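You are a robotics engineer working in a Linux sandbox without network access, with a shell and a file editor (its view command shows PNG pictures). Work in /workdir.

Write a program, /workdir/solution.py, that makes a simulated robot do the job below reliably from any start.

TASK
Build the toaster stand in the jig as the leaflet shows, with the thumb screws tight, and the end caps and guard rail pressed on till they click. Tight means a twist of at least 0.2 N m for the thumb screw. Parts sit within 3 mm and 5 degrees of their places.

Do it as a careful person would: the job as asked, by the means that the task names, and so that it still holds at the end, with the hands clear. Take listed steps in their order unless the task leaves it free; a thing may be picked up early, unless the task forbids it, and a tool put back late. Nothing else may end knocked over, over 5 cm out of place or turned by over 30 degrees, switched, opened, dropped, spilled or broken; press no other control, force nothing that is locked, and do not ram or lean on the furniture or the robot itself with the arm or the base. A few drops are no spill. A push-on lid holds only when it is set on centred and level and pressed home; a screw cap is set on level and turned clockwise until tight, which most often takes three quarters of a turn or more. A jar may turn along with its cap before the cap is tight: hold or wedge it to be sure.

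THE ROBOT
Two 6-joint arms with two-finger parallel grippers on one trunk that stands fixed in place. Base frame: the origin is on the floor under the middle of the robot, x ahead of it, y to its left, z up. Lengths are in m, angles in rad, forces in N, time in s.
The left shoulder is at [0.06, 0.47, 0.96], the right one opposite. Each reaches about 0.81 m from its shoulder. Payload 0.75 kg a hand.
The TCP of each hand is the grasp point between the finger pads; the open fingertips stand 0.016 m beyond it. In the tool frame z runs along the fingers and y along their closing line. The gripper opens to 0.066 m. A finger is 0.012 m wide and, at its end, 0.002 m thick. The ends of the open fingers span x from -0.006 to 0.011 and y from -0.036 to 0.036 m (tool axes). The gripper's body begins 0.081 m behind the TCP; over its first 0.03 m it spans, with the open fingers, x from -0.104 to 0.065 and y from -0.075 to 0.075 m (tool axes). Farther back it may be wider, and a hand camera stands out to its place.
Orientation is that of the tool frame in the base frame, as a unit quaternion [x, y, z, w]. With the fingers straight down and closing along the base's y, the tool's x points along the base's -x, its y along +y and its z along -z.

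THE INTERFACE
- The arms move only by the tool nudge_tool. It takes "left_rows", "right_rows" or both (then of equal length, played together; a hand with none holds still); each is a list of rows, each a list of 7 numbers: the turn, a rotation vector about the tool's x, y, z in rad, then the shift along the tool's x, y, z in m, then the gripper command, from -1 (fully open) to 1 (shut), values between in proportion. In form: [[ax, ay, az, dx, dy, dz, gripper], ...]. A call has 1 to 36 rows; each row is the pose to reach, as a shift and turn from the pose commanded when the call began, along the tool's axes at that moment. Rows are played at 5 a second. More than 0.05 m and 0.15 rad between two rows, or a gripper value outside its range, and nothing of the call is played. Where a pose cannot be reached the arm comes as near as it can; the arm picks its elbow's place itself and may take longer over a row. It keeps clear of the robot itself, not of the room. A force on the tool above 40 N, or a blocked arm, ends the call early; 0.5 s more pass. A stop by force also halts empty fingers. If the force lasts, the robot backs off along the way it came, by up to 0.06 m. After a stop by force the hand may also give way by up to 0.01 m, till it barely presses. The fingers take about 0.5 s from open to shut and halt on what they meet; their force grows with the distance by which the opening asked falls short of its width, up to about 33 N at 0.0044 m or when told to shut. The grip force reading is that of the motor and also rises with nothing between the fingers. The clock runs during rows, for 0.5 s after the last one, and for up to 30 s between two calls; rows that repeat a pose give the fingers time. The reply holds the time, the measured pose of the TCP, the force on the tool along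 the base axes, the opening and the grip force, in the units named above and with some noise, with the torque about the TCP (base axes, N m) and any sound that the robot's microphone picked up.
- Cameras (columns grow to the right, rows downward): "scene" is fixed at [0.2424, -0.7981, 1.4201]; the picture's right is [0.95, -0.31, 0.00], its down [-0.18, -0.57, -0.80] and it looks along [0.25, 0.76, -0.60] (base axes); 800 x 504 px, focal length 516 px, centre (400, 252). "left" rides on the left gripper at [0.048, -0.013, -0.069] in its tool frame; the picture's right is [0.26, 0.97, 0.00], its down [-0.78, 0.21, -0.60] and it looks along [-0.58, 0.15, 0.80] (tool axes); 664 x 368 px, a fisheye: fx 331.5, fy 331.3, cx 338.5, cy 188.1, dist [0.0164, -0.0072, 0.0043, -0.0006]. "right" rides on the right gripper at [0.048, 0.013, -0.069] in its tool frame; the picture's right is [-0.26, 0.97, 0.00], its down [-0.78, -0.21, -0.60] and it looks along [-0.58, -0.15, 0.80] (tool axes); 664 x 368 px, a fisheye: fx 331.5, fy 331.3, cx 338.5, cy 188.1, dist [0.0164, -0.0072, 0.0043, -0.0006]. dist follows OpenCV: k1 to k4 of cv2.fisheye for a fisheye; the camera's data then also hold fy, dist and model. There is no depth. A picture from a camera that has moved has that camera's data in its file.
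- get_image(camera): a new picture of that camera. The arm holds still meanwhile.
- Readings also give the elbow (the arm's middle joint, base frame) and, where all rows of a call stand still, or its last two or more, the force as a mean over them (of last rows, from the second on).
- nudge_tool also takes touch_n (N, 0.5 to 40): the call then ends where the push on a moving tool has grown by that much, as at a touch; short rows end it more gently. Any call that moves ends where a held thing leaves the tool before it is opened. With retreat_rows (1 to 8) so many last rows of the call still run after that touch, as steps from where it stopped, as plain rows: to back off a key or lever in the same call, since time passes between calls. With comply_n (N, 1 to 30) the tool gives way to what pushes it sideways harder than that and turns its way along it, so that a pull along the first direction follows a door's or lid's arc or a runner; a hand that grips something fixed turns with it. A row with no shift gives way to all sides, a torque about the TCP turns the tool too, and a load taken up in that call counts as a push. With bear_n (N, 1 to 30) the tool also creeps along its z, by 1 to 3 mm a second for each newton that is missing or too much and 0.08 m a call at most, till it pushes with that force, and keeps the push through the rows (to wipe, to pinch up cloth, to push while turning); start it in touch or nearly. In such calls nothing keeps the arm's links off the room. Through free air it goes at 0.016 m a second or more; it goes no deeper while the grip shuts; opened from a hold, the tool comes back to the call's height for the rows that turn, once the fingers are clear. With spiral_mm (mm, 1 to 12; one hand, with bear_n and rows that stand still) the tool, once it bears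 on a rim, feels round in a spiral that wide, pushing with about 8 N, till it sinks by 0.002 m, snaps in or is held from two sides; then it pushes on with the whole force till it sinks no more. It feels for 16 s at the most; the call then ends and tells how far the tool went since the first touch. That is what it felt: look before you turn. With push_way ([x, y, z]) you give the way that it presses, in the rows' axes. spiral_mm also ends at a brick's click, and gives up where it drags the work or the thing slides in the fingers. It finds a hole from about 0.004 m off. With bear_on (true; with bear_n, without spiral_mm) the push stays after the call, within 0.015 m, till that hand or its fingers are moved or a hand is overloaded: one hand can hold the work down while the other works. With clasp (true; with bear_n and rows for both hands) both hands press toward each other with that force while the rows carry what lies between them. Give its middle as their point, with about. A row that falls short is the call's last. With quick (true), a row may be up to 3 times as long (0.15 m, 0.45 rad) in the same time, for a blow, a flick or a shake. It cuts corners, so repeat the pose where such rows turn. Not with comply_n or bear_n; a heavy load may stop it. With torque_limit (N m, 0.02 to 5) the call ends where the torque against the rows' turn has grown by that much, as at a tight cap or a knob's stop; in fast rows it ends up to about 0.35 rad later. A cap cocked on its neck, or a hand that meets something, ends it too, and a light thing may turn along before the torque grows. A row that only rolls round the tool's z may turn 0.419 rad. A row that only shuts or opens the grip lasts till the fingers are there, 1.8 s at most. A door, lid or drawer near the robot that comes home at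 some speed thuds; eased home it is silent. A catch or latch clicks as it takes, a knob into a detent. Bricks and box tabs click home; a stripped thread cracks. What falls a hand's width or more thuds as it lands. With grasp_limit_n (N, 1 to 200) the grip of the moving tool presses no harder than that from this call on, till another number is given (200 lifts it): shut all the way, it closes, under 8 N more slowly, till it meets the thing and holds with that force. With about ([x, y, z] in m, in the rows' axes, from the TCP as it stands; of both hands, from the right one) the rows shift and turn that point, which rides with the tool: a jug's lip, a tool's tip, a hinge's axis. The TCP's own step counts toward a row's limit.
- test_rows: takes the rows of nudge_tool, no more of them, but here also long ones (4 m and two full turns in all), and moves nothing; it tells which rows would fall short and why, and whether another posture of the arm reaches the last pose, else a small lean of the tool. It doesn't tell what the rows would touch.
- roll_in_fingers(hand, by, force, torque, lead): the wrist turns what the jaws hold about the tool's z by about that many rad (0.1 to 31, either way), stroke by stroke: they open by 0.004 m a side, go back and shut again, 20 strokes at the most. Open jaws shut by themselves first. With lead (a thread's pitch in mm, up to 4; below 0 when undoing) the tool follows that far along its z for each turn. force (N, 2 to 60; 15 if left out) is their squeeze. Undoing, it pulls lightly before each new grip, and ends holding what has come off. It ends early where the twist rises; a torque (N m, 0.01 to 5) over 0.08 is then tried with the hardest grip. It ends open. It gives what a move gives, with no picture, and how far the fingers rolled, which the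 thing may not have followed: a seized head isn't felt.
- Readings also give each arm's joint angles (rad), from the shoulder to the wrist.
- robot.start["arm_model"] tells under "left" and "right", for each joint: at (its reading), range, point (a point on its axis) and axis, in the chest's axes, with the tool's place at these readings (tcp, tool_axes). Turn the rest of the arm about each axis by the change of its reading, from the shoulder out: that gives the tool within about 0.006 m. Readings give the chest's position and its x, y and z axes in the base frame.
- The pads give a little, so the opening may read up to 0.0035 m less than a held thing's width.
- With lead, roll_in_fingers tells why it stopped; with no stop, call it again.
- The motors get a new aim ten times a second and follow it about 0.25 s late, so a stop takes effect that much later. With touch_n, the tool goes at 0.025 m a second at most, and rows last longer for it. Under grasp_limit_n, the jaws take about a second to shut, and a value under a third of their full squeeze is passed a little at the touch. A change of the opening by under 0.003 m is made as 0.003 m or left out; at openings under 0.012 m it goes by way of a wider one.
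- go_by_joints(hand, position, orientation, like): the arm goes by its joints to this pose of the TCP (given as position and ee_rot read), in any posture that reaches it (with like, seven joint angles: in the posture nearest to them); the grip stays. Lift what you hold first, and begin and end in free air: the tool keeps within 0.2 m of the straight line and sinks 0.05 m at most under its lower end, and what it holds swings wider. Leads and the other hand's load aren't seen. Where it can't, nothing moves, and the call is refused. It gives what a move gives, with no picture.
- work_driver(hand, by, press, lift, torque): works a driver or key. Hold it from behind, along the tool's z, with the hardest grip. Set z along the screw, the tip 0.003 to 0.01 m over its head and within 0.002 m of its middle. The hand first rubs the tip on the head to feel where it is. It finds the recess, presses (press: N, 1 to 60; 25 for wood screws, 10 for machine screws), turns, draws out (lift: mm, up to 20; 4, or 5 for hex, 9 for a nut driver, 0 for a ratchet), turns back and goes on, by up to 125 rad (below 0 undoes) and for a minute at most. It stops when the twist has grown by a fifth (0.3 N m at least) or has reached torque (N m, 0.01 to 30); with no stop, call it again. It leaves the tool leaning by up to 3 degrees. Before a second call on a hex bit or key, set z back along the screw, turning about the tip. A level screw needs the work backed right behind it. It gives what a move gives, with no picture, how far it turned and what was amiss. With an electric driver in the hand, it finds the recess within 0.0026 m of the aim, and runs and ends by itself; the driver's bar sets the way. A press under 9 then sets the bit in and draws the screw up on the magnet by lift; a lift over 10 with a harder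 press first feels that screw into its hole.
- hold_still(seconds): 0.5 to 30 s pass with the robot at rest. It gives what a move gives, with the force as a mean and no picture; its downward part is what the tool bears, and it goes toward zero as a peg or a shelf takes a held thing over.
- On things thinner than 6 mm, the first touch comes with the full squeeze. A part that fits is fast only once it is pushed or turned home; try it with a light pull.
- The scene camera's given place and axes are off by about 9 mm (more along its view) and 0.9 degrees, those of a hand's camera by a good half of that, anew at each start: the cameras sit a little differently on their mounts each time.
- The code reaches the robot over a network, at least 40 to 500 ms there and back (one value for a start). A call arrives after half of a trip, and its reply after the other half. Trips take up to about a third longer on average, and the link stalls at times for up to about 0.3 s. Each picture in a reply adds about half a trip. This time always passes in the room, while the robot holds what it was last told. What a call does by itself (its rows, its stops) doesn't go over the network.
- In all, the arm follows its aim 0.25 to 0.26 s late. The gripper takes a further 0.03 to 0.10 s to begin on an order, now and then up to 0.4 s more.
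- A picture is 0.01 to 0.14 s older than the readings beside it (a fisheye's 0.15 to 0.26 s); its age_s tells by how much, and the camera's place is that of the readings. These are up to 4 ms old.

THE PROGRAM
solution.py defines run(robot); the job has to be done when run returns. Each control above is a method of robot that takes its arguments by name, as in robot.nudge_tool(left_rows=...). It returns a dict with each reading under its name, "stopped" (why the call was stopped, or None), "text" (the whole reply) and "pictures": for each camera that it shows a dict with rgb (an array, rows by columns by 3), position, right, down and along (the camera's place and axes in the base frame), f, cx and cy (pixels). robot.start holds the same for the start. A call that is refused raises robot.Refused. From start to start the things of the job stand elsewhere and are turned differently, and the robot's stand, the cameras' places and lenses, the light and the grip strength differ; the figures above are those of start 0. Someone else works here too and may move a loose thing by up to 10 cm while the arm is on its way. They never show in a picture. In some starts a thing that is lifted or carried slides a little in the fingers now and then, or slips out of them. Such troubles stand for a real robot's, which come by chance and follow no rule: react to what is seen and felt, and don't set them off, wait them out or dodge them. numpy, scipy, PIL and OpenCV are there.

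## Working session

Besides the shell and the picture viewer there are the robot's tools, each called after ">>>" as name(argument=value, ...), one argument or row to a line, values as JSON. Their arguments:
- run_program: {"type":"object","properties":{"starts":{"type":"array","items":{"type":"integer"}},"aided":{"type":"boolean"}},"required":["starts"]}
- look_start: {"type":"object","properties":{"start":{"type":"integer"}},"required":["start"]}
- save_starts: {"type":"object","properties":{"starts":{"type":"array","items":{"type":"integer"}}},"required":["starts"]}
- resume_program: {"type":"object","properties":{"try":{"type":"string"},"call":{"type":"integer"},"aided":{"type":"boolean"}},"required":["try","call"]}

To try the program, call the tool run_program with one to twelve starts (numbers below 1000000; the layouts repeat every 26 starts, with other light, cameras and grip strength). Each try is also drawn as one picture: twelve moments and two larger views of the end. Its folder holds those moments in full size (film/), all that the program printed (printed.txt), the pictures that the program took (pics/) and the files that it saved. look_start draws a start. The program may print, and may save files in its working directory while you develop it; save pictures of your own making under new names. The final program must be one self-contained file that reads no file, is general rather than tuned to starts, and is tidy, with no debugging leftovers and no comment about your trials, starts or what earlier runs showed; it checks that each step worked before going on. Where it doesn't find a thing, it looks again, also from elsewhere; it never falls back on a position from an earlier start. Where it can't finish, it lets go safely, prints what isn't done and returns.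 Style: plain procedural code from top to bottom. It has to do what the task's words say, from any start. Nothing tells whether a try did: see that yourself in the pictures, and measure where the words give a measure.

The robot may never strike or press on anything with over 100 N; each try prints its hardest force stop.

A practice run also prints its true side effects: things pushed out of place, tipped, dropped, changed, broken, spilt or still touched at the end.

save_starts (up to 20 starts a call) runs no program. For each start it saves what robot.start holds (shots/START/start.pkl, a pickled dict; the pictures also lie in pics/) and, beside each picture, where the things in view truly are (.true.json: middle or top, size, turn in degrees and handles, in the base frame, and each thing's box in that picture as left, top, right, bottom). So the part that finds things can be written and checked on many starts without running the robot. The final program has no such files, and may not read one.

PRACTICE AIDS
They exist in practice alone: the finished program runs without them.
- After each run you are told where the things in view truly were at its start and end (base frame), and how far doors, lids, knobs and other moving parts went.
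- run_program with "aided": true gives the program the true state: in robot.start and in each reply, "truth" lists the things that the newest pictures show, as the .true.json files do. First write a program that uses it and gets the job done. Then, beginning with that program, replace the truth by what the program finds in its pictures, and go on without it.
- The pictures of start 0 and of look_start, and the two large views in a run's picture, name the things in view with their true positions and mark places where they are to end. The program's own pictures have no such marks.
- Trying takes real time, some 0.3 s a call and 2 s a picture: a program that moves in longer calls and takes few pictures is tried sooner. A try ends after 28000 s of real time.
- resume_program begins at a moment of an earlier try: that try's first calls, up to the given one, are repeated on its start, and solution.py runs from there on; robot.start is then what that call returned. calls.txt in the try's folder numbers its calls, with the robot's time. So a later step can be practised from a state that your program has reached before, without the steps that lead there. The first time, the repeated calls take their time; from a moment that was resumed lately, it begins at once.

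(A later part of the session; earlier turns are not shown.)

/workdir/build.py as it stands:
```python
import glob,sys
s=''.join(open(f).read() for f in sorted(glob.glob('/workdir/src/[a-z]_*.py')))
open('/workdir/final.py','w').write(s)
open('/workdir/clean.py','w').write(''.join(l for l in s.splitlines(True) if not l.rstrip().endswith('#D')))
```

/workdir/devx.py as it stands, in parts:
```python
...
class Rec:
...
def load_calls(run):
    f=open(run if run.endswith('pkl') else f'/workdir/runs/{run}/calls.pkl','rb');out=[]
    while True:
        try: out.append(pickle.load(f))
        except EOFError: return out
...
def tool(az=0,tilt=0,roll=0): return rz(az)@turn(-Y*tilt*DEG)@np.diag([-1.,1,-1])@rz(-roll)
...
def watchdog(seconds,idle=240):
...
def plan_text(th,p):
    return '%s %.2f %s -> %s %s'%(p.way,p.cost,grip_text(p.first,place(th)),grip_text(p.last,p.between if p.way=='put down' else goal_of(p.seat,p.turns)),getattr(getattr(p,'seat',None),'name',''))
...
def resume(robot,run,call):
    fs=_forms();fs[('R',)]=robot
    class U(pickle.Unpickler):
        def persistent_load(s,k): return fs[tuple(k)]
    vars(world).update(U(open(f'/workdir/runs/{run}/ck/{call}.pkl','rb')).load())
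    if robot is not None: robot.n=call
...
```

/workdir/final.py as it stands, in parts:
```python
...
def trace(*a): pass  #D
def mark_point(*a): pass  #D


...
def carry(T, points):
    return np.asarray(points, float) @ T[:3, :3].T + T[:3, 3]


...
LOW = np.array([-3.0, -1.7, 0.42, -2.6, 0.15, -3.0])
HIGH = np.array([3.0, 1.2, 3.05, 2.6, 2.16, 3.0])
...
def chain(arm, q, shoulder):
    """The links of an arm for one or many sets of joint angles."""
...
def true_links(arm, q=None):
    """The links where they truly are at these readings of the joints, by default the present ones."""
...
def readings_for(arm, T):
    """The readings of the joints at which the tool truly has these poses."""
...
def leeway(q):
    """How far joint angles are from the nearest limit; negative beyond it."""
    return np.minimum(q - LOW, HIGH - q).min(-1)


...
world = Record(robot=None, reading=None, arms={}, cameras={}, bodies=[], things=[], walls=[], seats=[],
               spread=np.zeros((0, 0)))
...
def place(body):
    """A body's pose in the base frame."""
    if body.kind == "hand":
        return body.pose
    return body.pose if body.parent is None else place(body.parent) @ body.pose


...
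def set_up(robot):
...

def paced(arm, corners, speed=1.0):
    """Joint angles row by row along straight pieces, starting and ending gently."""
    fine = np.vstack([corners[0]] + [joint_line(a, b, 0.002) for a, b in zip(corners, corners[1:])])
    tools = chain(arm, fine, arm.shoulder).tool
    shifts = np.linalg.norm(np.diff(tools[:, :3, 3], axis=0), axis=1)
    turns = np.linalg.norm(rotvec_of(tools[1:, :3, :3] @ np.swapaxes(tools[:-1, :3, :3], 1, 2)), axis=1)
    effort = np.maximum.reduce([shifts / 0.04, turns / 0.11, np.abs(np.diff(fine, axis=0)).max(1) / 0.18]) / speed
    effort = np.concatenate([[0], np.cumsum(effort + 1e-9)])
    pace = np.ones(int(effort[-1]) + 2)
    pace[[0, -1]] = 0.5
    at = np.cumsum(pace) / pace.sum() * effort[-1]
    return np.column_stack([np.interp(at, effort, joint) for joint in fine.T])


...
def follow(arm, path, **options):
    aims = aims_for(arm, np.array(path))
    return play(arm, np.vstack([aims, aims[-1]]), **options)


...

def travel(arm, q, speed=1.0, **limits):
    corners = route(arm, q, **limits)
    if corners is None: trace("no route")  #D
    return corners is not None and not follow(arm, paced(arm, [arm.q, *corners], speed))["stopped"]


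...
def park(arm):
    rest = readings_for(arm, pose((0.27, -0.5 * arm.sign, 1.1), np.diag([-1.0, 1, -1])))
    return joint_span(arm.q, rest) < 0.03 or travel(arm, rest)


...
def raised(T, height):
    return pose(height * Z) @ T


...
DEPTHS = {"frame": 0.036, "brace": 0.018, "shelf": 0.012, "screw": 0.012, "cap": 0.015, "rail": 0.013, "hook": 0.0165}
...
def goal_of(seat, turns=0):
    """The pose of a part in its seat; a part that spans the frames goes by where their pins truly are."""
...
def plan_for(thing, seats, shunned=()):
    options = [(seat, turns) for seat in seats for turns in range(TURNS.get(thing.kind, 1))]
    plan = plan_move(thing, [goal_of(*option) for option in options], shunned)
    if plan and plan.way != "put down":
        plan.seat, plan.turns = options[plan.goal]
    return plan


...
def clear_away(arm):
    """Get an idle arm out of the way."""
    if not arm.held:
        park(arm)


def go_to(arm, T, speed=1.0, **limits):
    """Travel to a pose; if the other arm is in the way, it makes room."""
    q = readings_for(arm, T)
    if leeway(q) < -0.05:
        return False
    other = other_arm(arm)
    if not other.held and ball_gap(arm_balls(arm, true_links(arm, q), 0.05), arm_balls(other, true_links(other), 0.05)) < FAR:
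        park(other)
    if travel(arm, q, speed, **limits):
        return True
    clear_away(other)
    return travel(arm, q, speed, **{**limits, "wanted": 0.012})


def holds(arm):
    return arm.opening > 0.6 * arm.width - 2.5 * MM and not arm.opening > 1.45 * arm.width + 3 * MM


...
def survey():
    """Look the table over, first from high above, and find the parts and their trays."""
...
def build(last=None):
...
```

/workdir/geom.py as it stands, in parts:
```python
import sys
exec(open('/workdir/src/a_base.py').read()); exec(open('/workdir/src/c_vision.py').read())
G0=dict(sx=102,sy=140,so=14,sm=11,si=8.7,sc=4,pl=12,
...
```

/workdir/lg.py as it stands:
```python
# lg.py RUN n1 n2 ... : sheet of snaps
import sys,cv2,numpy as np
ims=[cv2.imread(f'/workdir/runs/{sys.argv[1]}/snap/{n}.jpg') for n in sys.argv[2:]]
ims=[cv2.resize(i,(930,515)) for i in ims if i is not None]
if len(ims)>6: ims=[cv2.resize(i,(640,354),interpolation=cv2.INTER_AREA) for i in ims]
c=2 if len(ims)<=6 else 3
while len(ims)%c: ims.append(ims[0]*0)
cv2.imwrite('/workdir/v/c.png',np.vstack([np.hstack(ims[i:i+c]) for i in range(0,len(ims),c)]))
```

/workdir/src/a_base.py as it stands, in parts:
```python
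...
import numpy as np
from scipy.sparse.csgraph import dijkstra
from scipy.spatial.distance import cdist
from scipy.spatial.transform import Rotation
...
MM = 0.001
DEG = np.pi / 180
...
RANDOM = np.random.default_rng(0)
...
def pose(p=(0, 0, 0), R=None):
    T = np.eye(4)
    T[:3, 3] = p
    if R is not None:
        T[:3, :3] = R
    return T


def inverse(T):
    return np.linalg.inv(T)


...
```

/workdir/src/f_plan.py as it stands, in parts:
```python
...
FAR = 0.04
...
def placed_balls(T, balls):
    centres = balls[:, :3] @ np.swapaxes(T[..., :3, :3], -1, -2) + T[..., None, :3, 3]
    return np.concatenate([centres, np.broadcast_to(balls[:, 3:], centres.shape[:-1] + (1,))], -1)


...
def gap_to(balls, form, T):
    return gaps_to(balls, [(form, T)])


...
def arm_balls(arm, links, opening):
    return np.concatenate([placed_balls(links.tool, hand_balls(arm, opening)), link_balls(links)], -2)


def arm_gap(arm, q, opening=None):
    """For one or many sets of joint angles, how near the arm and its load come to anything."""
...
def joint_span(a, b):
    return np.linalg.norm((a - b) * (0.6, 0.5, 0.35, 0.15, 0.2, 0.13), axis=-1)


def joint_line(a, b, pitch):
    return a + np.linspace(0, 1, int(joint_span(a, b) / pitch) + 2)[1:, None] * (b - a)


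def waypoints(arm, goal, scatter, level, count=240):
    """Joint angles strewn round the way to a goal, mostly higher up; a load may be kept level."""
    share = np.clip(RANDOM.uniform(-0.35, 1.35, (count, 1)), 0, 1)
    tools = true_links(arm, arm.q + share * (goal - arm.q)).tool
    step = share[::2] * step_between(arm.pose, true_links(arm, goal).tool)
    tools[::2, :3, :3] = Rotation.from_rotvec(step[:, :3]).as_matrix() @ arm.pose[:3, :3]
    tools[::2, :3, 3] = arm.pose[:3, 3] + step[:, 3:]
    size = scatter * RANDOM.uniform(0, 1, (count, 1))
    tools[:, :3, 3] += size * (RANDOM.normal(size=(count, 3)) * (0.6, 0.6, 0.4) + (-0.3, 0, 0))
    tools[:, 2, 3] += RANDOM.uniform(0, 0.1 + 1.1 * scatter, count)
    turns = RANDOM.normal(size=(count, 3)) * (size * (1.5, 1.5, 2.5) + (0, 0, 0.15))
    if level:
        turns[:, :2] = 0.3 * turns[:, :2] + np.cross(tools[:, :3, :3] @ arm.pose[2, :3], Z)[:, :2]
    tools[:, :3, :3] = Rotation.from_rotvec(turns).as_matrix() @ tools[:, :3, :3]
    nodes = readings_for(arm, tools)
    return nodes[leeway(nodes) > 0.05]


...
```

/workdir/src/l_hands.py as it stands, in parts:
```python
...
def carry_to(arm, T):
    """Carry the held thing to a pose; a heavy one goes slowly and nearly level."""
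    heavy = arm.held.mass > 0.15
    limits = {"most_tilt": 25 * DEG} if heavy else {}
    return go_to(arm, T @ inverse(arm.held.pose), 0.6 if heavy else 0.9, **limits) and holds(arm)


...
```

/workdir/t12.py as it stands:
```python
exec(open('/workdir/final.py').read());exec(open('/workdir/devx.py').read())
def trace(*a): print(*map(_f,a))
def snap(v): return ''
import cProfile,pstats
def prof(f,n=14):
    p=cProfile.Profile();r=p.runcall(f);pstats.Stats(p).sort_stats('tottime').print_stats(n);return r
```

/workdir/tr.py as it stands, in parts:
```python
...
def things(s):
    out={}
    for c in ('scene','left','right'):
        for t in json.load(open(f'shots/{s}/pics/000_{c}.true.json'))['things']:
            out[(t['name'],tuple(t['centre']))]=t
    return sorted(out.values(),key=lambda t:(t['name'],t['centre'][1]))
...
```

```bash
cd /workdir; python - <<'E'
s=open('src/f_plan.py').read()
i=s.index('def waypoints(')
s=s[:i]+'''def waypoints(arm, goal, level, count):
    """Joint angles strewn round both ends of a way and between them, the later ones farther; a load may be kept level."""
    share = np.clip(RANDOM.uniform(-0.7, 1.7, (count, 1)), 0, 1)
    load = pose(arm.held.pose[:3, :3] @ arm.held.form.points.mean(0) + arm.held.pose[:3, 3]) if arm.held else np.eye(4)
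    poses = true_links(arm, arm.q + share * (goal - arm.q)).tool @ load
    size = np.linspace(0.3, 1, count)[:, None] * RANDOM.uniform(0, 1, (count, 4)) ** 2
    poses[:, :3, 3] += 0.3 * size[:, :1] * (RANDOM.normal(size=(count, 3)) * (0.6, 0.6, 0.3) + (-0.3, 0, 0))
    poses[:, 2, 3] += 0.45 * size[:, 1] ** 0.7
    turns = RANDOM.normal(size=(count, 3)) * (0.6 * size[:, 2:3] * (1, 1, 0) + 2 * size[:, 3:] ** 0.7 * Z)
    if level:
        turns[:, :2] = 0.3 * turns[:, :2] + np.cross(poses[:, :3, :3] @ arm.pose[2, :3], Z)[:, :2]
    for part in ((1, 1, 0), Z):
        poses[:, :3, :3] = Rotation.from_rotvec(turns * part).as_matrix() @ poses[:, :3, :3]
    nodes = readings_for(arm, poses @ inverse(load))
    return nodes[leeway(nodes) > 0.05]


def shortened(corners, is_clear):
    """A way with its corners cut where there is room."""
    for attempt in range(30):
        if attempt % 10 == 0:
            for k in reversed(range(1, len(corners) - 1)):
                if is_clear(corners[k - 1], corners[k + 1]):
                    del corners[k]
        elif attempt < 20 and len(corners) > 2:
            i, k = np.sort(RANDOM.choice(len(corners) - 1, 2, replace=False))
            a, b = (corners[n] + RANDOM.random() * (corners[n + 1] - corners[n]) for n in (i, k))
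            if is_clear(a, b):
                corners[i + 1:k + 1] = [a, b]
    return corners


def route(arm, goal, most_tilt=None, wanted=0.025, patience=1000):
    """Joint angles that lead to the goal clear of everything, or None. A load may be kept near its present tilt."""
    start = arm.q
    ends = arm_gap(arm, np.array([start, goal]))

    def is_free(q):
        needed = np.minimum(ends[0] - 3 * MM + 0.12 * joint_span(q, start), ends[1] - 3 * MM + 0.12 * joint_span(q, goal))
        free = arm_gap(arm, q) >= np.minimum(needed, wanted)
        if most_tilt:
            free &= chain(arm, q, arm.shoulder).tool[:, 2, :3] @ arm.pose[2, :3] > np.cos(most_tilt)
        return free

    def is_clear(a, b):
        line = joint_line(a, b, 0.012)
        return (len(line) < 8 or is_free(line[2::5]).all()) and is_free(line).all()

    def grow(tree, target):
        """Stretch a tree of ways toward a target as far as there is room; True if it gets there."""
        way = tree[np.argmin(joint_span(np.array([way[-1] for way in tree]), target))]
        line = joint_line(way[-1], target, 0.012)
        for part in np.array_split(line, len(line) // 8 + 1):
            free = np.cumprod(is_free(part)).sum()
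            if free:
                tree.append(way + [part[free - 1]])
            if free < len(part):
                return False
        return True

    if is_clear(start, goal):
        return [goal]
    trees = [[[start]], [[goal]]]
    for targets in np.array_split(waypoints(arm, goal, bool(most_tilt), patience), patience // 40):
        for k, target in enumerate(targets[is_free(targets)] if len(targets) else []):
            for first, second in (trees, trees[::-1]):
                size = len(first)
                grow(first, target)
                if len(first) > size and grow(second, first[-1][-1]):
                    return shortened(trees[0][-1] + trees[1][-1][-2::-1], is_clear)[1:]
    return None
'''
s=s.replace("for k, target in enumerate(targets[is_free(targets)] if len(targets) else []):","for target in targets[is_free(targets)] if len(targets) else []:")
open('src/f_plan.py','w').write(s)
s=open('src/a_base.py').read()
s=s.replace("from scipy.sparse.csgraph import dijkstra\n","")
open('src/a_base.py','w').write(s)
s=open('src/l_hands.py').read()
s=s.replace('"most_tilt": 25 * DEG','"most_tilt": 35 * DEG')
open('src/l_hands.py','w').write(s)
E
python build.py; cat > t14.py <<'E'
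exec(open('/workdir/t12.py').read())
for run,n in (('013_start10',101),('013_start6',109),('013_start13',51),('013_start9',124),('013_start9',49)):
  resume(None,run,n)
  arm=world.arms['right'];th=arm.held
  p=plan_for(th,[s for s in world.seats if not s.thing][:1]);print(plan_text(th,p))
  T=p.between if p.way!='direct' else raised(goal_of(p.seat,p.turns),DEPTHS[th.kind]+.012)
  q=readings_for(arm,T@inverse(th.pose))
  print(arm.q,q,arm_gap(arm,np.array([arm.q,q])),joint_span(arm.q,q))
  for k in range(5):
    t=time.time();r=route(arm,q,most_tilt=35*DEG if th.mass>.15 else None)
    print(None if r is None else (len(r),round(sum(joint_span(a,b) for a,b in zip([arm.q]+r,r)),2)),'%.1fs'%(time.time()-t),end='; ')
  print()
E
python t14.py
```

```text
direct 0.72 r t3 az-87 m5 [-36   1   5] -> r t0 az48 m9 [-36   1   5] back cross brace
[-0.226  0.395  1.959 -0.01   0.779 -0.099] [ 0.316  1.019  0.635  0.056  1.486 -1.169] [0.033 0.013] 0.6760642227487402
None 2.3s; None 2.3s; None 2.5s; None 2.4s; None 2.6s; 
direct 1.46 r t15 az-3 m5 [-19   0  12] -> r t16 az90 m9 [-19   0  12] back cross brace
[ 0.06   0.285  2.154 -0.131  0.435  0.036] [ 0.387  1.066  0.549  0.183  1.423 -1.271] [0.032 0.013] 0.7593338557999629
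None 2.3s; None 2.4s; None 2.4s; None 2.2s; None 2.4s; 
direct 1.40 r t90 az-90 m5 [ 62   3 163] -> r t90 az90 m9 [ 62   3 163] left side frame
[ 0.398  0.864  1.253 -1.368  1.958 -2.521] [ 0.624  0.928  1.101  1.874  1.086 -0.534] [0.018 0.012] 0.5966477827907214
None 2.2s; None 2.1s; None 1.8s; None 2.0s; None 2.1s; 
direct 3.98 r t35 az90 m5 [58 -6  8] -> r t34 az2 m9 [58 -6  8] back cross brace
[-0.032  0.709  1.522  0.791  1.031  2.77 ] [ 0.682  0.937  0.896 -0.395  0.85  -0.625] [0.029 0.004] 0.687261412370499
(4, np.float64(1.67)) 1.7s; None 2.0s; None 1.9s; (8, np.float64(1.52)) 1.4s; None 2.0s; 
hand over 2.07 r t20 az-3 m5 [  2   0 166] -> l t70 az-0 m9 [ 47   0 166] left side frame
[-0.061  0.064  1.899  0.066  0.808  0.023] [ 1.098  0.572  1.006 -0.056  1.108  0.216] [0.021 0.035] 0.8059724640242114
(4, np.float64(0.97)) 0.2s; (3, np.float64(0.99)) 0.2s; (4, np.float64(0.99)) 0.3s; (3, np.float64(1.05)) 0.2s; (4, np.float64(0.99)) 0.3s; 
```

```bash
cd /workdir; python - <<'E'
s=open('src/f_plan.py').read()
s=s.replace('''    size = np.linspace(0.3, 1, count)[:, None] * RANDOM.uniform(0, 1, (count, 4)) ** 2
    poses[:, :3, 3] += 0.3 * size[:, :1] * (RANDOM.normal(size=(count, 3)) * (0.6, 0.6, 0.3) + (-0.3, 0, 0))
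    poses[:, 2, 3] += 0.45 * size[:, 1] ** 0.7
    turns = RANDOM.normal(size=(count, 3)) * (0.6 * size[:, 2:3] * (1, 1, 0) + 2 * size[:, 3:] ** 0.7 * Z)
''','''    size = np.linspace(0.5, 1, count)[:, None] * np.maximum(RANDOM.uniform(-0.3, 1, (count, 5)), 0)
    poses[:, :3, 3] += 0.15 * size[:, :1] * RANDOM.normal(size=(count, 3)) * (1, 1, 0.5) + size[:, 1:3] @ [-0.3 * X, 0.4 * Z]
    turns = RANDOM.normal(size=(count, 3)) * (size[:, 3:] @ [(0.6, 0.6, 0), 1.3 * Z])
''')
s=s.replace('''    nodes = readings_for(arm, poses @ inverse(load))
    return nodes[leeway(nodes) > 0.05]
''','''    return np.clip(readings_for(arm, poses @ inverse(load)), LOW + 0.1, HIGH - 0.1)
''')
s=s.replace("for target in targets[is_free(targets)] if len(targets) else []:","for target in targets[is_free(targets)]:")
open('src/f_plan.py','w').write(s)
E
python build.py; python t14.py | sed 's/np.float64//g'
```

```text
direct 0.72 r t3 az-87 m5 [-36   1   5] -> r t0 az48 m9 [-36   1   5] back cross brace
[-0.226  0.395  1.959 -0.01   0.779 -0.099] [ 0.316  1.019  0.635  0.056  1.486 -1.169] [0.033 0.013] 0.6760642227487402
None 3.2s; None 3.0s; None 3.4s; (4, (1.1)) 3.3s; None 3.1s; 
direct 1.46 r t15 az-3 m5 [-19   0  12] -> r t16 az90 m9 [-19   0  12] back cross brace
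[ 0.06   0.285  2.154 -0.131  0.435  0.036] [ 0.387  1.066  0.549  0.183  1.423 -1.271] [0.032 0.013] 0.7593338557999629
(6, (1.35)) 2.8s; (4, (1.18)) 2.1s; (6, (1.28)) 1.6s; (6, (1.48)) 2.6s; (5, (1.05)) 2.5s; 
direct 1.40 r t90 az-90 m5 [ 62   3 163] -> r t90 az90 m9 [ 62   3 163] left side frame
[ 0.398  0.864  1.253 -1.368  1.958 -2.521] [ 0.624  0.928  1.101  1.874  1.086 -0.534] [0.018 0.012] 0.5966477827907214
(5, (1.24)) 3.9s; (7, (1.22)) 1.8s; (3, (1.25)) 4.1s; (4, (1.13)) 4.8s; None 4.3s; 
direct 3.98 r t35 az90 m5 [58 -6  8] -> r t34 az2 m9 [58 -6  8] back cross brace
[-0.032  0.709  1.522  0.791  1.031  2.77 ] [ 0.682  0.937  0.896 -0.395  0.85  -0.625] [0.029 0.004] 0.687261412370499
None 3.1s; (7, (1.32)) 2.9s; None 3.6s; None 3.3s; (6, (1.51)) 1.6s; 
hand over 1.91 r t20 az-3 m5 [  2   0 166] -> l t70 az-0 m9 [ 47   0 166] left side frame
[-0.061  0.064  1.899  0.066  0.808  0.023] [ 0.765  0.448  1.26   0.443  1.026 -0.889] [0.021 0.03 ] 0.5927061444821101
(4, (0.81)) 0.4s; (4, (0.89)) 0.3s; (4, (0.89)) 0.2s; (4, (0.85)) 0.3s; (4, (0.84)) 0.5s; 
```

```bash
cd /workdir; python - <<'E'
s=open('src/f_plan.py').read()
s=s.replace("np.minimum(ends[0] - 3 * MM + 0.12 * joint_span(q, start), ends[1] - 3 * MM + 0.12 * joint_span(q, goal))","np.minimum(ends[0] + 4 * wanted * joint_span(q, start), ends[1] + 4 * wanted * joint_span(q, goal)) - 3 * MM")
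open('src/f_plan.py','w').write(s)
E
python build.py; sed -i 's/else None)$/else None,wanted=.013)/' t14.py; python t14.py | sed 's/np.float64//g' | grep -v '^\['
```

```text
direct 0.72 r t3 az-87 m5 [-36   1   5] -> r t0 az48 m9 [-36   1   5] back cross brace
(5, (0.87)) 1.9s; (3, (0.95)) 1.1s; (7, (1.04)) 0.4s; (4, (1.05)) 1.0s; (6, (0.94)) 1.3s; 
direct 1.46 r t15 az-3 m5 [-19   0  12] -> r t16 az90 m9 [-19   0  12] back cross brace
(6, (1.12)) 0.8s; (5, (1.26)) 0.6s; (6, (1.13)) 0.9s; (4, (1.01)) 2.8s; (4, (1.11)) 0.8s; 
direct 1.40 r t90 az-90 m5 [ 62   3 163] -> r t90 az90 m9 [ 62   3 163] left side frame
(5, (1.2)) 3.3s; (4, (1.21)) 4.8s; (4, (1.22)) 4.6s; (4, (1.1)) 0.5s; (5, (0.94)) 2.0s; 
direct 3.98 r t35 az90 m5 [58 -6  8] -> r t34 az2 m9 [58 -6  8] back cross brace
(6, (1.43)) 0.5s; (7, (1.36)) 1.2s; (6, (1.41)) 0.9s; (6, (1.53)) 0.8s; (6, (1.23)) 1.0s; 
hand over 2.04 r t20 az-3 m5 [  2   0 166] -> l t80 az-0 m9 [ 47   0 166] left side frame
(2, (0.84)) 0.5s; (2, (0.84)) 0.2s; (3, (0.82)) 0.5s; (2, (1.12)) 0.3s; (3, (0.9)) 0.4s; 
```

```bash
cd /workdir; python - <<'E'
s=open('src/g_move.py').read()
s=s.replace('''def paced(arm, corners, speed=1.0):
    """Joint angles row by row along straight pieces, starting and ending gently."""
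    fine = np.vstack([corners[0]] + [joint_line(a, b, 0.002) for a, b in zip(corners, corners[1:])])
''','''def paced(arm, corners, speed=1.0, wary=False):
    """Joint angles row by row along straight pieces, starting and ending gently; if wary, slower near things."""
    fine = np.vstack([corners[0]] + [joint_line(a, b, 0.002) for a, b in zip(corners, corners[1:])])
    if wary:
        speed = speed * np.clip(np.repeat(arm_gap(arm, fine[1::8]), 8)[:len(fine) - 1] / FAR, 0.3, 1)
''')
s=s[:s.index('def travel(')]+'''def travel(arm, q, speed=1.0, most_tilt=None, tries=((0.025, 400),)):
    """Go to these joint angles clear of everything; each try names the room wanted and the patience in planning."""
    for wanted, patience in tries:
        corners = route(arm, q, most_tilt, wanted, patience)
        if corners is not None:
            return not follow(arm, paced(arm, [arm.q, *corners], speed, wary=True))["stopped"]
    trace("no route")  #D
    return False
'''
open('src/g_move.py','w').write(s)
s=open('src/f_plan.py').read()
s=s.replace("def route(arm, goal, most_tilt=None, wanted=0.025, patience=1000):","def route(arm, goal, most_tilt, wanted, patience):")
open('src/f_plan.py','w').write(s)
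s=open('src/l_hands.py').read()
s=s.replace('''    if travel(arm, q, speed, **limits):
        return True
    clear_away(other)
    return travel(arm, q, speed, **{**limits, "wanted": 0.012})
''','''    if travel(arm, q, speed, most_tilt, ((0.025, 400), (0.013, 1200))):
        return True
    clear_away(other)
    return travel(arm, q, speed, most_tilt, ((0.013, 1200), (0.008, 2400)))
''')
s=s.replace("def go_to(arm, T, speed=1.0, **limits):","def go_to(arm, T, speed=1.0, most_tilt=None):")
s=s.replace('''    limits = {"most_tilt": 35 * DEG} if heavy else {}
    return go_to(arm, T @ inverse(arm.held.pose), 0.6 if heavy else 0.9, **limits) and holds(arm)''','''    return go_to(arm, T @ inverse(arm.held.pose), 0.7 if heavy else 1, 35 * DEG if heavy else None) and holds(arm)''')
open('src/l_hands.py','w').write(s)
s=open('src/h_look.py').read()
s=s.replace("or travel(arm, rest)","or travel(arm, rest, tries=((0.025, 400), (0.013, 1200), (0.006, 2400)))")
open('src/h_look.py','w').write(s)
E
python build.py
cat > solution.py <<'E'
exec(open('/workdir/final.py').read());exec(open('/workdir/devx.py').read())
def run(robot):
    watchdog(1500);robot=Rec(robot);set_up(robot)
    survey()
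    build('screw')
    mark_point('end')
E
```

```text
(no output)
```

>>> run_program(
  starts=[10,9,6],
)

```text
start 10: the program ran to its end; ended at 415 s after 177 calls; force stops 3, the hardest at 40 N; side effects: ts shelf is still touched; picture: runs/014_start10/film.png
truly, at the start (base frame, m): assembly jig middle [0.553, -0.24, 0.764], turned -90.0 degrees; side frame middle [0.468, -0.61, 0.851], turned 90.0 degrees; side frame middle [0.468, -0.675, 0.851], turned 90.0 degrees; cross brace middle [0.468, -0.468, 0.764], turned 0.0 degrees; cross brace middle [0.468, -0.512, 0.764], turned 0.0 degrees; cross brace middle [0.468, -0.556, 0.764], turned 0.0 degrees; steel shelf middle [0.473, 0.072, 0.77], turned 0.0 degrees; utensil hook middle [0.359, -0.227, 0.754], turned 81.0 degrees; utensil hook middle [0.368, -0.19, 0.784], turned -92.0 degrees; utensil hook middle [0.373, -0.102, 0.754], turned 161.0 degrees; utensil hook middle [0.368, -0.29, 0.784], turned -90.0 degrees; utensil hook middle [0.373, -0.403, 0.754], turned 101.0 degrees; guard rail middle [0.473, 0.215, 0.781], turned 0.0 degrees; thumb screw middle [0.308, -0.053, 0.749], turned 61.0 degrees; end cap middle [0.311, -0.272, 0.758], turned -90.0 degrees; thumb screw middle [0.285, -0.13, 0.758], turned -128.0 degrees
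truly, at the end (base frame, m): assembly jig middle [0.553, -0.24, 0.764], turned -90.0 degrees; side frame middle [0.553, -0.11, 0.854], turned -90.0 degrees; side frame middle [0.553, -0.37, 0.854], turned 90.0 degrees; cross brace middle [0.494, -0.239, 0.809], turned 90.0 degrees; cross brace middle [0.614, -0.239, 0.809], turned 90.0 degrees; cross brace middle [0.554, -0.24, 0.809], turned 90.0 degrees; steel shelf middle [0.468, 0.065, 0.781], turned -2.0 degrees; utensil hook middle [0.359, -0.227, 0.754], turned 81.0 degrees; utensil hook middle [0.368, -0.19, 0.784], turned -92.0 degrees; utensil hook middle [0.373, -0.102, 0.754], turned 161.0 degrees; utensil hook middle [0.368, -0.29, 0.784], turned -90.0 degrees; utensil hook middle [0.373, -0.403, 0.754], turned 101.0 degrees; guard rail middle [0.473, 0.215, 0.781], turned 0.0 degrees; thumb screw middle [0.308, -0.053, 0.749], turned 61.0 degrees; end cap middle [0.311, -0.272, 0.758], turned -90.0 degrees; thumb screw middle [0.285, -0.13, 0.758], turned -128.0 degrees

start 9: the program ran to its end; ended at 596 s after 246 calls; force stops 0; side effects: none; picture: runs/014_start9/film.png
truly, at the start (base frame, m): assembly jig middle [0.553, -0.04, 0.764], turned -90.0 degrees; side frame middle [0.487, -0.409, 0.851], turned 89.0 degrees; side frame middle [0.486, -0.473, 0.851], turned 89.0 degrees; cross brace middle [0.491, -0.266, 0.764], turned -1.0 degrees; cross brace middle [0.49, -0.31, 0.764], turned -1.0 degrees; cross brace middle [0.488, -0.354, 0.764], turned -1.0 degrees; steel shelf middle [0.501, 0.269, 0.77], turned 1.0 degrees; utensil hook middle [0.378, 0.118, 0.754], turned 156.0 degrees; utensil hook middle [0.351, -0.17, 0.754], turned 92.0 degrees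; utensil hook middle [0.337, -0.019, 0.755], turned -6.0 degrees; utensil hook middle [0.402, -0.038, 0.756], turned -165.0 degrees; utensil hook middle [0.361, -0.139, 0.784], turned -89.0 degrees; guard rail middle [0.499, 0.412, 0.781], turned 1.0 degrees; thumb screw middle [0.298, 0.113, 0.77], turned -89.0 degrees; end cap middle [0.302, -0.072, 0.758], turned -89.0 degrees; thumb screw middle [0.299, 0.067, 0.77], turned -89.0 degrees
truly, at the end (base frame, m): assembly jig middle [0.553, -0.04, 0.764], turned -90.0 degrees; side frame middle [0.553, -0.17, 0.854], turned 90.0 degrees; side frame middle [0.553, 0.088, 0.854], turned -90.0 degrees; cross brace middle [0.494, -0.041, 0.809], turned -90.0 degrees; cross brace middle [0.554, -0.041, 0.809], turned -90.0 degrees; cross brace middle [0.614, -0.04, 0.809], turned -90.0 degrees; steel shelf middle [0.494, 0.261, 0.77], turned -17.0 degrees; utensil hook middle [0.378, 0.118, 0.754], turned 156.0 degrees; utensil hook middle [0.351, -0.17, 0.754], turned 92.0 degrees; utensil hook middle [0.337, -0.019, 0.755], turned -6.0 degrees; utensil hook middle [0.402, -0.038, 0.756], turned -165.0 degrees; utensil hook middle [0.361, -0.139, 0.784], turned -89.0 degrees; guard rail middle [0.499, 0.412, 0.781], turned 1.0 degrees; thumb screw middle [0.298, 0.113, 0.77], turned -89.0 degrees; end cap middle [0.302, -0.072, 0.758], turned -89.0 degrees; thumb screw middle [0.299, 0.067, 0.77], turned -89.0 degrees

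start 6: the program crashed; ended at 382 s after 183 calls; force stops 0; side effects: none; picture: runs/014_start6/film.png
truly, at the start (base frame, m): assembly jig middle [0.553, -0.19, 0.764], turned -90.0 degrees; side frame middle [0.468, -0.56, 0.851], turned 90.0 degrees; side frame middle [0.468, -0.625, 0.851], turned 90.0 degrees; cross brace middle [0.468, -0.418, 0.764], turned 0.0 degrees; cross brace middle [0.468, -0.462, 0.764], turned 0.0 degrees; cross brace middle [0.468, -0.506, 0.764], turned 0.0 degrees; steel shelf middle [0.473, 0.122, 0.77], turned 0.0 degrees; utensil hook middle [0.368, -0.09, 0.784], turned -90.0 degrees; utensil hook middle [0.377, -0.347, 0.754], turned 123.0 degrees; utensil hook middle [0.368, -0.19, 0.784], turned -90.0 degrees; utensil hook middle [0.352, -0.117, 0.754], turned -6.0 degrees; utensil hook middle [0.355, -0.225, 0.754], turned 17.0 degrees; guard rail middle [0.473, 0.265, 0.781], turned 0.0 degrees; thumb screw middle [0.277, -0.066, 0.749], turned 23.0 degrees; end cap middle [0.311, -0.222, 0.758], turned -90.0 degrees; thumb screw middle [0.311, -0.083, 0.77], turned -90.0 degrees
truly, at the end (base frame, m): assembly jig middle [0.553, -0.19, 0.764], turned -90.0 degrees; side frame middle [0.553, -0.06, 0.854], turned -90.0 degrees; side frame middle [0.553, -0.319, 0.854], turned 90.0 degrees; cross brace middle [0.554, -0.19, 0.809], turned 90.0 degrees; cross brace middle [0.614, -0.19, 0.809], turned 90.0 degrees; cross brace middle [0.468, -0.506, 0.764], turned 0.0 degrees; steel shelf middle [0.473, 0.122, 0.77], turned 0.0 degrees; utensil hook middle [0.368, -0.09, 0.784], turned -90.0 degrees; utensil hook middle [0.377, -0.347, 0.754], turned 123.0 degrees; utensil hook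 middle [0.368, -0.19, 0.784], turned -90.0 degrees; utensil hook middle [0.352, -0.117, 0.754], turned -6.0 degrees; utensil hook middle [0.355, -0.225, 0.754], turned 17.0 degrees; guard rail middle [0.473, 0.265, 0.781], turned 0.0 degrees; thumb screw middle [0.277, -0.066, 0.749], turned 23.0 degrees; end cap middle [0.311, -0.222, 0.758], turned -90.0 degrees; thumb screw middle [0.311, -0.083, 0.77], turned -90.0 degrees
Traceback (most recent call last):
  File "solution.py", line 5, in run
    build('screw')
    ~~~~~^^^^^^^^^
  File "<string>", line 2347, in build
  File "<string>", line 2318, in fit_one
  File "<string>", line 1977, in plan_for
  File "<string>", line 1886, in plan_move
  File "<string>", line 1804, in costs_at
  File "<string>", line 1779, in room_cost
  File "<string>", line 1773, in gap
  File "<string>", line 1084, in room_gap
  File "<string>", line 1056, in gaps_to
ValueError: zero-size array to reduction operation minimum which has no identity
```

```bash
cd /workdir; sed -n '/CK brace/,$p' runs/014_start9/log.txt | grep -v 'CK' | cut -c1-170; echo =====; sed -n '/CK shelf/,$p' runs/014_start10/log.txt | cut -c1-200
```

```text
147 347/46 PLAN brace 3 direct 5.67 r t34 az88 m5 [37 -6  8] -> r t35 az0 m9 [37 -6  8] back cross brace
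150 354/46 pre-grasp brace 3 (0.82 164) 
151 355/46 bring 0.91 -0.11
152 356/46 near (0.81 276) 
153 357/46 bring 0.74 -2.87
154 359/46 bring 1.15 -2.55
155 360/46 bring 1.86 -2.27
156 361/46 shut 19.6 of 20.9
157 363/46 lifted 19.6 miss [6.0 9.0 -0.8 -2.4 2.9 2.9]
158 364/47 held (0.86 157) [0.0 0.0 0.0 0.0 0.0 0.0] op 19.6 
158 364/47 PLAN brace 3 direct 3.00 r t35 az90 m5 [39 -7  9] -> r t34 az2 m9 [39 -7  9] back cross brace
163 384/48 held (0.93 123) [-0.3 -1.0 -0.2 0.0 -0.2 1.0] op 19.6 
163 384/48 doubt 2.69
165 389/48 observer (0.94 88) (0.80 190) [-0.3 -1.0 -0.2 1.5 -0.2 1.1] op 19.6 
165 389/48 doubt 1.29
167 394/48 observer (0.87 73) (0.83 150) [-0.1 -1.2 -0.2 0.3 -0.1 1.1] op 19.6 
167 394/48 doubt 0.87
169 399/49 observer (0.84 87) (0.87 182) [-0.5 -1.0 -0.2 0.3 -0.1 0.8] op 19.6 
170 401/49 bring 0.70 -1.73
171 402/49 sink 12.0 is 12.7 0.57 19.6
172 404/49 sink 4.00 is 3.59 1.36 19.6
173 405/49 sink -3.00 is -0.05 1.78 19.6
177 410/49 left (0.95 116) [1.0 -0.6 1.1 1.8 1.3 -0.2] 
177 410/49 PLAN brace 2 direct 2.03 r t30 az178 m9 [ 2  0 10] -> r t30 az90 m9 [ 2  0 10] middle cross brace
179 416/50 pre-grasp brace 2 (0.80 124) 
180 417/50 bring 1.41 1.60
181 417/50 near (0.80 175) 
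182 419/50 bring 0.21 -0.04
183 419/50 shut 14.3 of 15.0
184 421/50 lifted 14.3 miss [-0.4 -0.5 -4.7 2.0 3.2 3.2]
185 422/50 held (0.91 93) [0.0 0.0 0.0 0.0 0.0 0.0] op 14.3 
185 422/50 PLAN brace 2 direct 1.51 r t30 az176 m5 [ 2 -1 10] -> r t30 az89 m9 [ 2 -1 10] middle cross brace
188 435/52 held (0.85 118) [0.1 -0.1 -0.1 -0.1 0.0 -0.2] op 14.3 
188 435/52 doubt 2.66
190 438/52 observer (0.71 127) (0.95 200) [0.0 -0.2 -0.1 0.7 0.0 -0.6] op 14.3 
190 438/52 doubt 0.75
193 444/52 observer (0.81 79) (0.91 97) [0.1 -0.1 -0.1 0.7 -0.0 -0.6] op 14.3 
193 444/52 doubt 0.72
195 451/53 observer (0.81 80) (0.86 122) [0.1 -0.2 -0.1 0.8 -0.0 -0.7] op 14.1 
196 452/53 bring 0.83 1.44
197 454/53 sink 12.0 is 12.4 0.72 14.1
198 456/53 sink 4.00 is 5.00 0.92 14.1
199 458/53 sink -3.00 is 0.37 1.49 14.1
203 463/53 left (0.60 7) [0.3 -0.1 -0.1 0.5 0.9 0.4] 
203 463/53 PLAN brace 1 direct 1.15 r t30 az179 m9 [-54   0   4] -> r t30 az90 m9 [-54   0   4] front cross brace
205 469/54 pre-grasp brace 1 (0.96 181) 
206 470/54 bring 1.62 -1.66
207 471/54 bring 0.17 2.14
208 472/54 bring 0.31 0.01
209 473/54 near (0.82 250) 
210 474/54 bring 1.02 -0.56
211 475/54 shut 14.1 of 15.0
212 477/54 lifted 14.1 miss [0.2 -1.8 -5.7 -2.8 2.3 1.4]
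213 478/54 held (0.93 125) [0.0 0.0 0.0 0.0 0.0 0.0] op 14.1 
213 478/54 PLAN brace 1 direct 0.62 r t30 az179 m5 [-55   0   4] -> r t29 az90 m9 [-55   0   4] front cross brace
216 490/55 held (0.90 91) [0.0 0.4 0.3 0.1 0.0 -0.3] op 14.1 
216 490/55 doubt 2.89
218 495/55 observer (0.83 68) (0.81 78) [0.1 -0.4 0.1 -0.5 0.0 -0.8] op 14.1 
218 495/55 doubt 1.33
220 499/56 observer (0.80 113) (0.86 218) [-0.1 -0.3 0.0 0.4 0.1 -0.3] op 14.1 
220 499/56 doubt 0.63
222 504/56 observer (0.79 162) (0.87 205) [0.2 -0.0 0.3 0.2 0.1 -0.1] op 14.1 
223 505/56 bring 2.49 2.03
224 507/56 bring 1.01 0.86
225 508/56 sink 12.0 is 11.7 1.03 14.1
226 510/56 sink 4.00 is 4.73 0.37 14.1
227 512/56 sink -3.00 is 0.31 0.38 14.1
231 518/56 left (0.98 112) [-0.2 0.2 -0.0 -0.1 0.4 0.3] 
231 518/56 PLAN shelf 1 direct 4.57 l t30 az0 m9 [-97  52  24] -> l t30 az-90 m9 [-97  52  24] shelf
233 521/57 pre-grasp shelf 1 (0.85 363) 
234 522/57 bring 3.46 -0.12
235 523/57 bring 0.11 -0.45
236 525/57 near (0.84 433) 
237 526/57 bring 1.00 -0.34
238 527/57 shut 14.7 of 14.6
239 530/57 lifted 15.0 miss [0.7 3.7 -3.8 -8.8 3.9 15.6]
240 532/57 held (0.53 254) [0.0 0.0 0.0 0.0 0.0 0.0] op 15.0 
241 534/58 held (0.68 217) [1.4 12.8 -0.5 -1.6 -0.2 1.4] op 15.0 
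241 534/58 PLAN shelf 1 hand over 5.53 l t30 az2 m5 [-97  56  24] -> r t90 az15 m9 [-83 -23   9] shelf
243 553/58 !! nudge_tool stopped in row 9 (left hand): the held thing left the tool; the commanded pose is now the measured one ()
246 565/59 TROUBLE no way there
=====
166 371/47 CK shelf
166 371/47 PLAN shelf 1 direct 2.58 r t40 az0 m9 [-97   3  24] -> r t40 az-90 m9 [-97   3  24] shelf
169 379/48 pre-grasp shelf 1 (0.88 220) 
170 380/48 bring 0.22 -0.61
171 381/48 near (0.84 300) 
172 383/48 bring 1.16 -0.27
173 384/48 shut 14.7 of 14.6
174 386/48 !! nudge_tool stopped in row 5 (right hand): the force on the tool passed its limit at 40 N (the readings are from after the stop); the commanded pose is now the measured one ()
174 386/48 lifted 14.9 miss [-3.3 64.1 -2.3 -14.5 -30.2 30.5]
175 388/48 held (0.94 47) [0.0 0.0 0.0 0.0 0.0 0.0] op 14.9 
175 388/48 CK shelf
175 388/48 PLAN shelf 1 direct 1.61 r t39 az-1 m5 [-97   4  24] -> r t39 az-90 m9 [-97   4  24] shelf
176 392/49 !! nudge_tool stopped in row 6 (right hand): the force on the tool passed its limit at 40 N (the readings are from after the stop); the commanded pose is now the measured one ()
177 395/49 !! nudge_tool stopped in row 6 (right hand): the force on the tool passed its limit at 40 N (the readings are from after the stop); the commanded pose is now the measured one ()
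177 395/49 TROUBLE no way there
177 395/49 CK end
```

View /workdir/runs/014_start10/film.png

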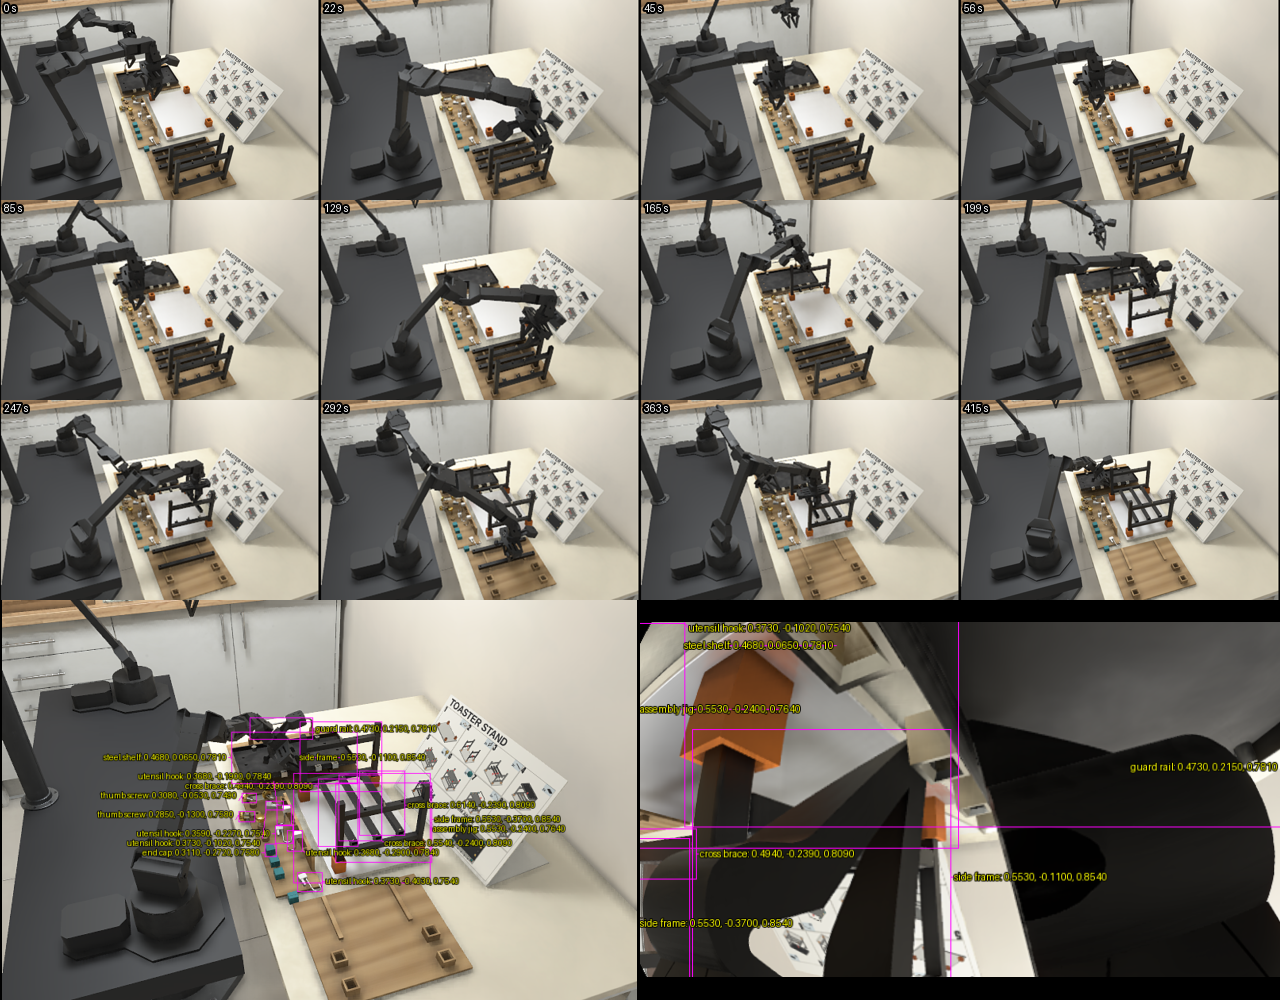

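```bash
cd /workdir; python lg.py 014_start10 169 171 175; cat > t15.py <<'E'
exec(open('/workdir/t12.py').read())
resume(None,'014_start10',175)
arm=world.arms['right']
print(arm.pose,arm.q)
for t in world.things:
    if t is arm.held: continue
    b=arm_balls(arm,true_links(arm),arm.opening);g=gap_to(b,t.form,place(t))
    if g.min()<.03: print(t.name,g.min()*1000,carry(inverse(arm.pose),b[g.argmin(),:3])*1000,b[g.argmin()]*1000)
    b=placed_balls(place(arm.held),arm.held.form.balls);g=gap_to(b,t.form,place(t))
    if g.min()<.01: print('held',t.name,g.min()*1000,b[g.argmin()]*1000)
calls=load_calls('014_start10')
for n in range(172,178):
    r=calls[n][2]
    if 'right_force' in r: print(n,r['right_position'],r['right_force'],r['right_wrist_torque'],r['right_opening'])
calls=load_calls('014_start9')
for n in range(236,245):
    r=calls[n][2]
    if 'right_force' in r: print(n,r['left_position'],r['left_force'],r['left_wrist_torque'],r['left_opening'])
E
python t15.py
```

```text
[[-0.779 -0.004  0.627  0.469]
 [-0.013  1.    -0.01  -0.018]
 [-0.627 -0.016 -0.779  0.788]
 [ 0.     0.     0.     1.   ]] [ 0.989  0.904  1.209 -0.77   0.822  1.576]
frame 2 11.9848995 [-15. -60. -96.] [420.57  -76.686 873.473  16.   ]
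shelf tray 1 21.357758 [ 8.39   8.757 15.   ] [471.717  -9.323 771.288   1.207]
172 [0.4722, -0.0283, 0.7802] [-10.0, -13.2, 5.6] [-0.21, 0.07, -0.25] 0.0331
173 [0.4724, -0.0281, 0.7802] [-5.9, -8.6, 4.3] [-0.3, 0.17, -0.26] 0.0147
174 [0.4705, -0.0316, 0.7837] [1.1, 1.7, 0.2] [-0.34, 0.22, -0.32] 0.0149
176 [0.4689, -0.0309, 0.7931] [4.1, 6.5, -1.0] [-0.25, 0.16, -0.26] 0.0149
177 [0.4638, -0.0327, 0.8013] [3.0, 5.0, -1.6] [-0.24, 0.17, -0.22] 0.0149
237 [0.4534, 0.1899, 0.7819] [-7.9, 7.2, 5.0] [0.26, 0.06, 0.23] 0.0325
238 [0.4548, 0.1907, 0.7817] [-9.0, 8.6, 5.2] [-0.33, 0.06, -0.23] 0.0147
239 [0.4544, 0.1902, 0.8203] [0.5, 0.0, -14.5] [-0.63, 0.02, -0.18] 0.015
242 [0.4506, 0.1769, 0.8624] [1.1, 4.3, -12.7] [0.05, -0.11, 1.01] 0.0203
243 [0.4367, 0.1455, 0.8851] [2.4, -1.8, 1.5] [0.16, 0.27, 0.04] 0.0
244 [0.4364, 0.1452, 0.8848] [1.9, 0.1, 1.3] [0.09, 0.25, 0.02] 0.0
```

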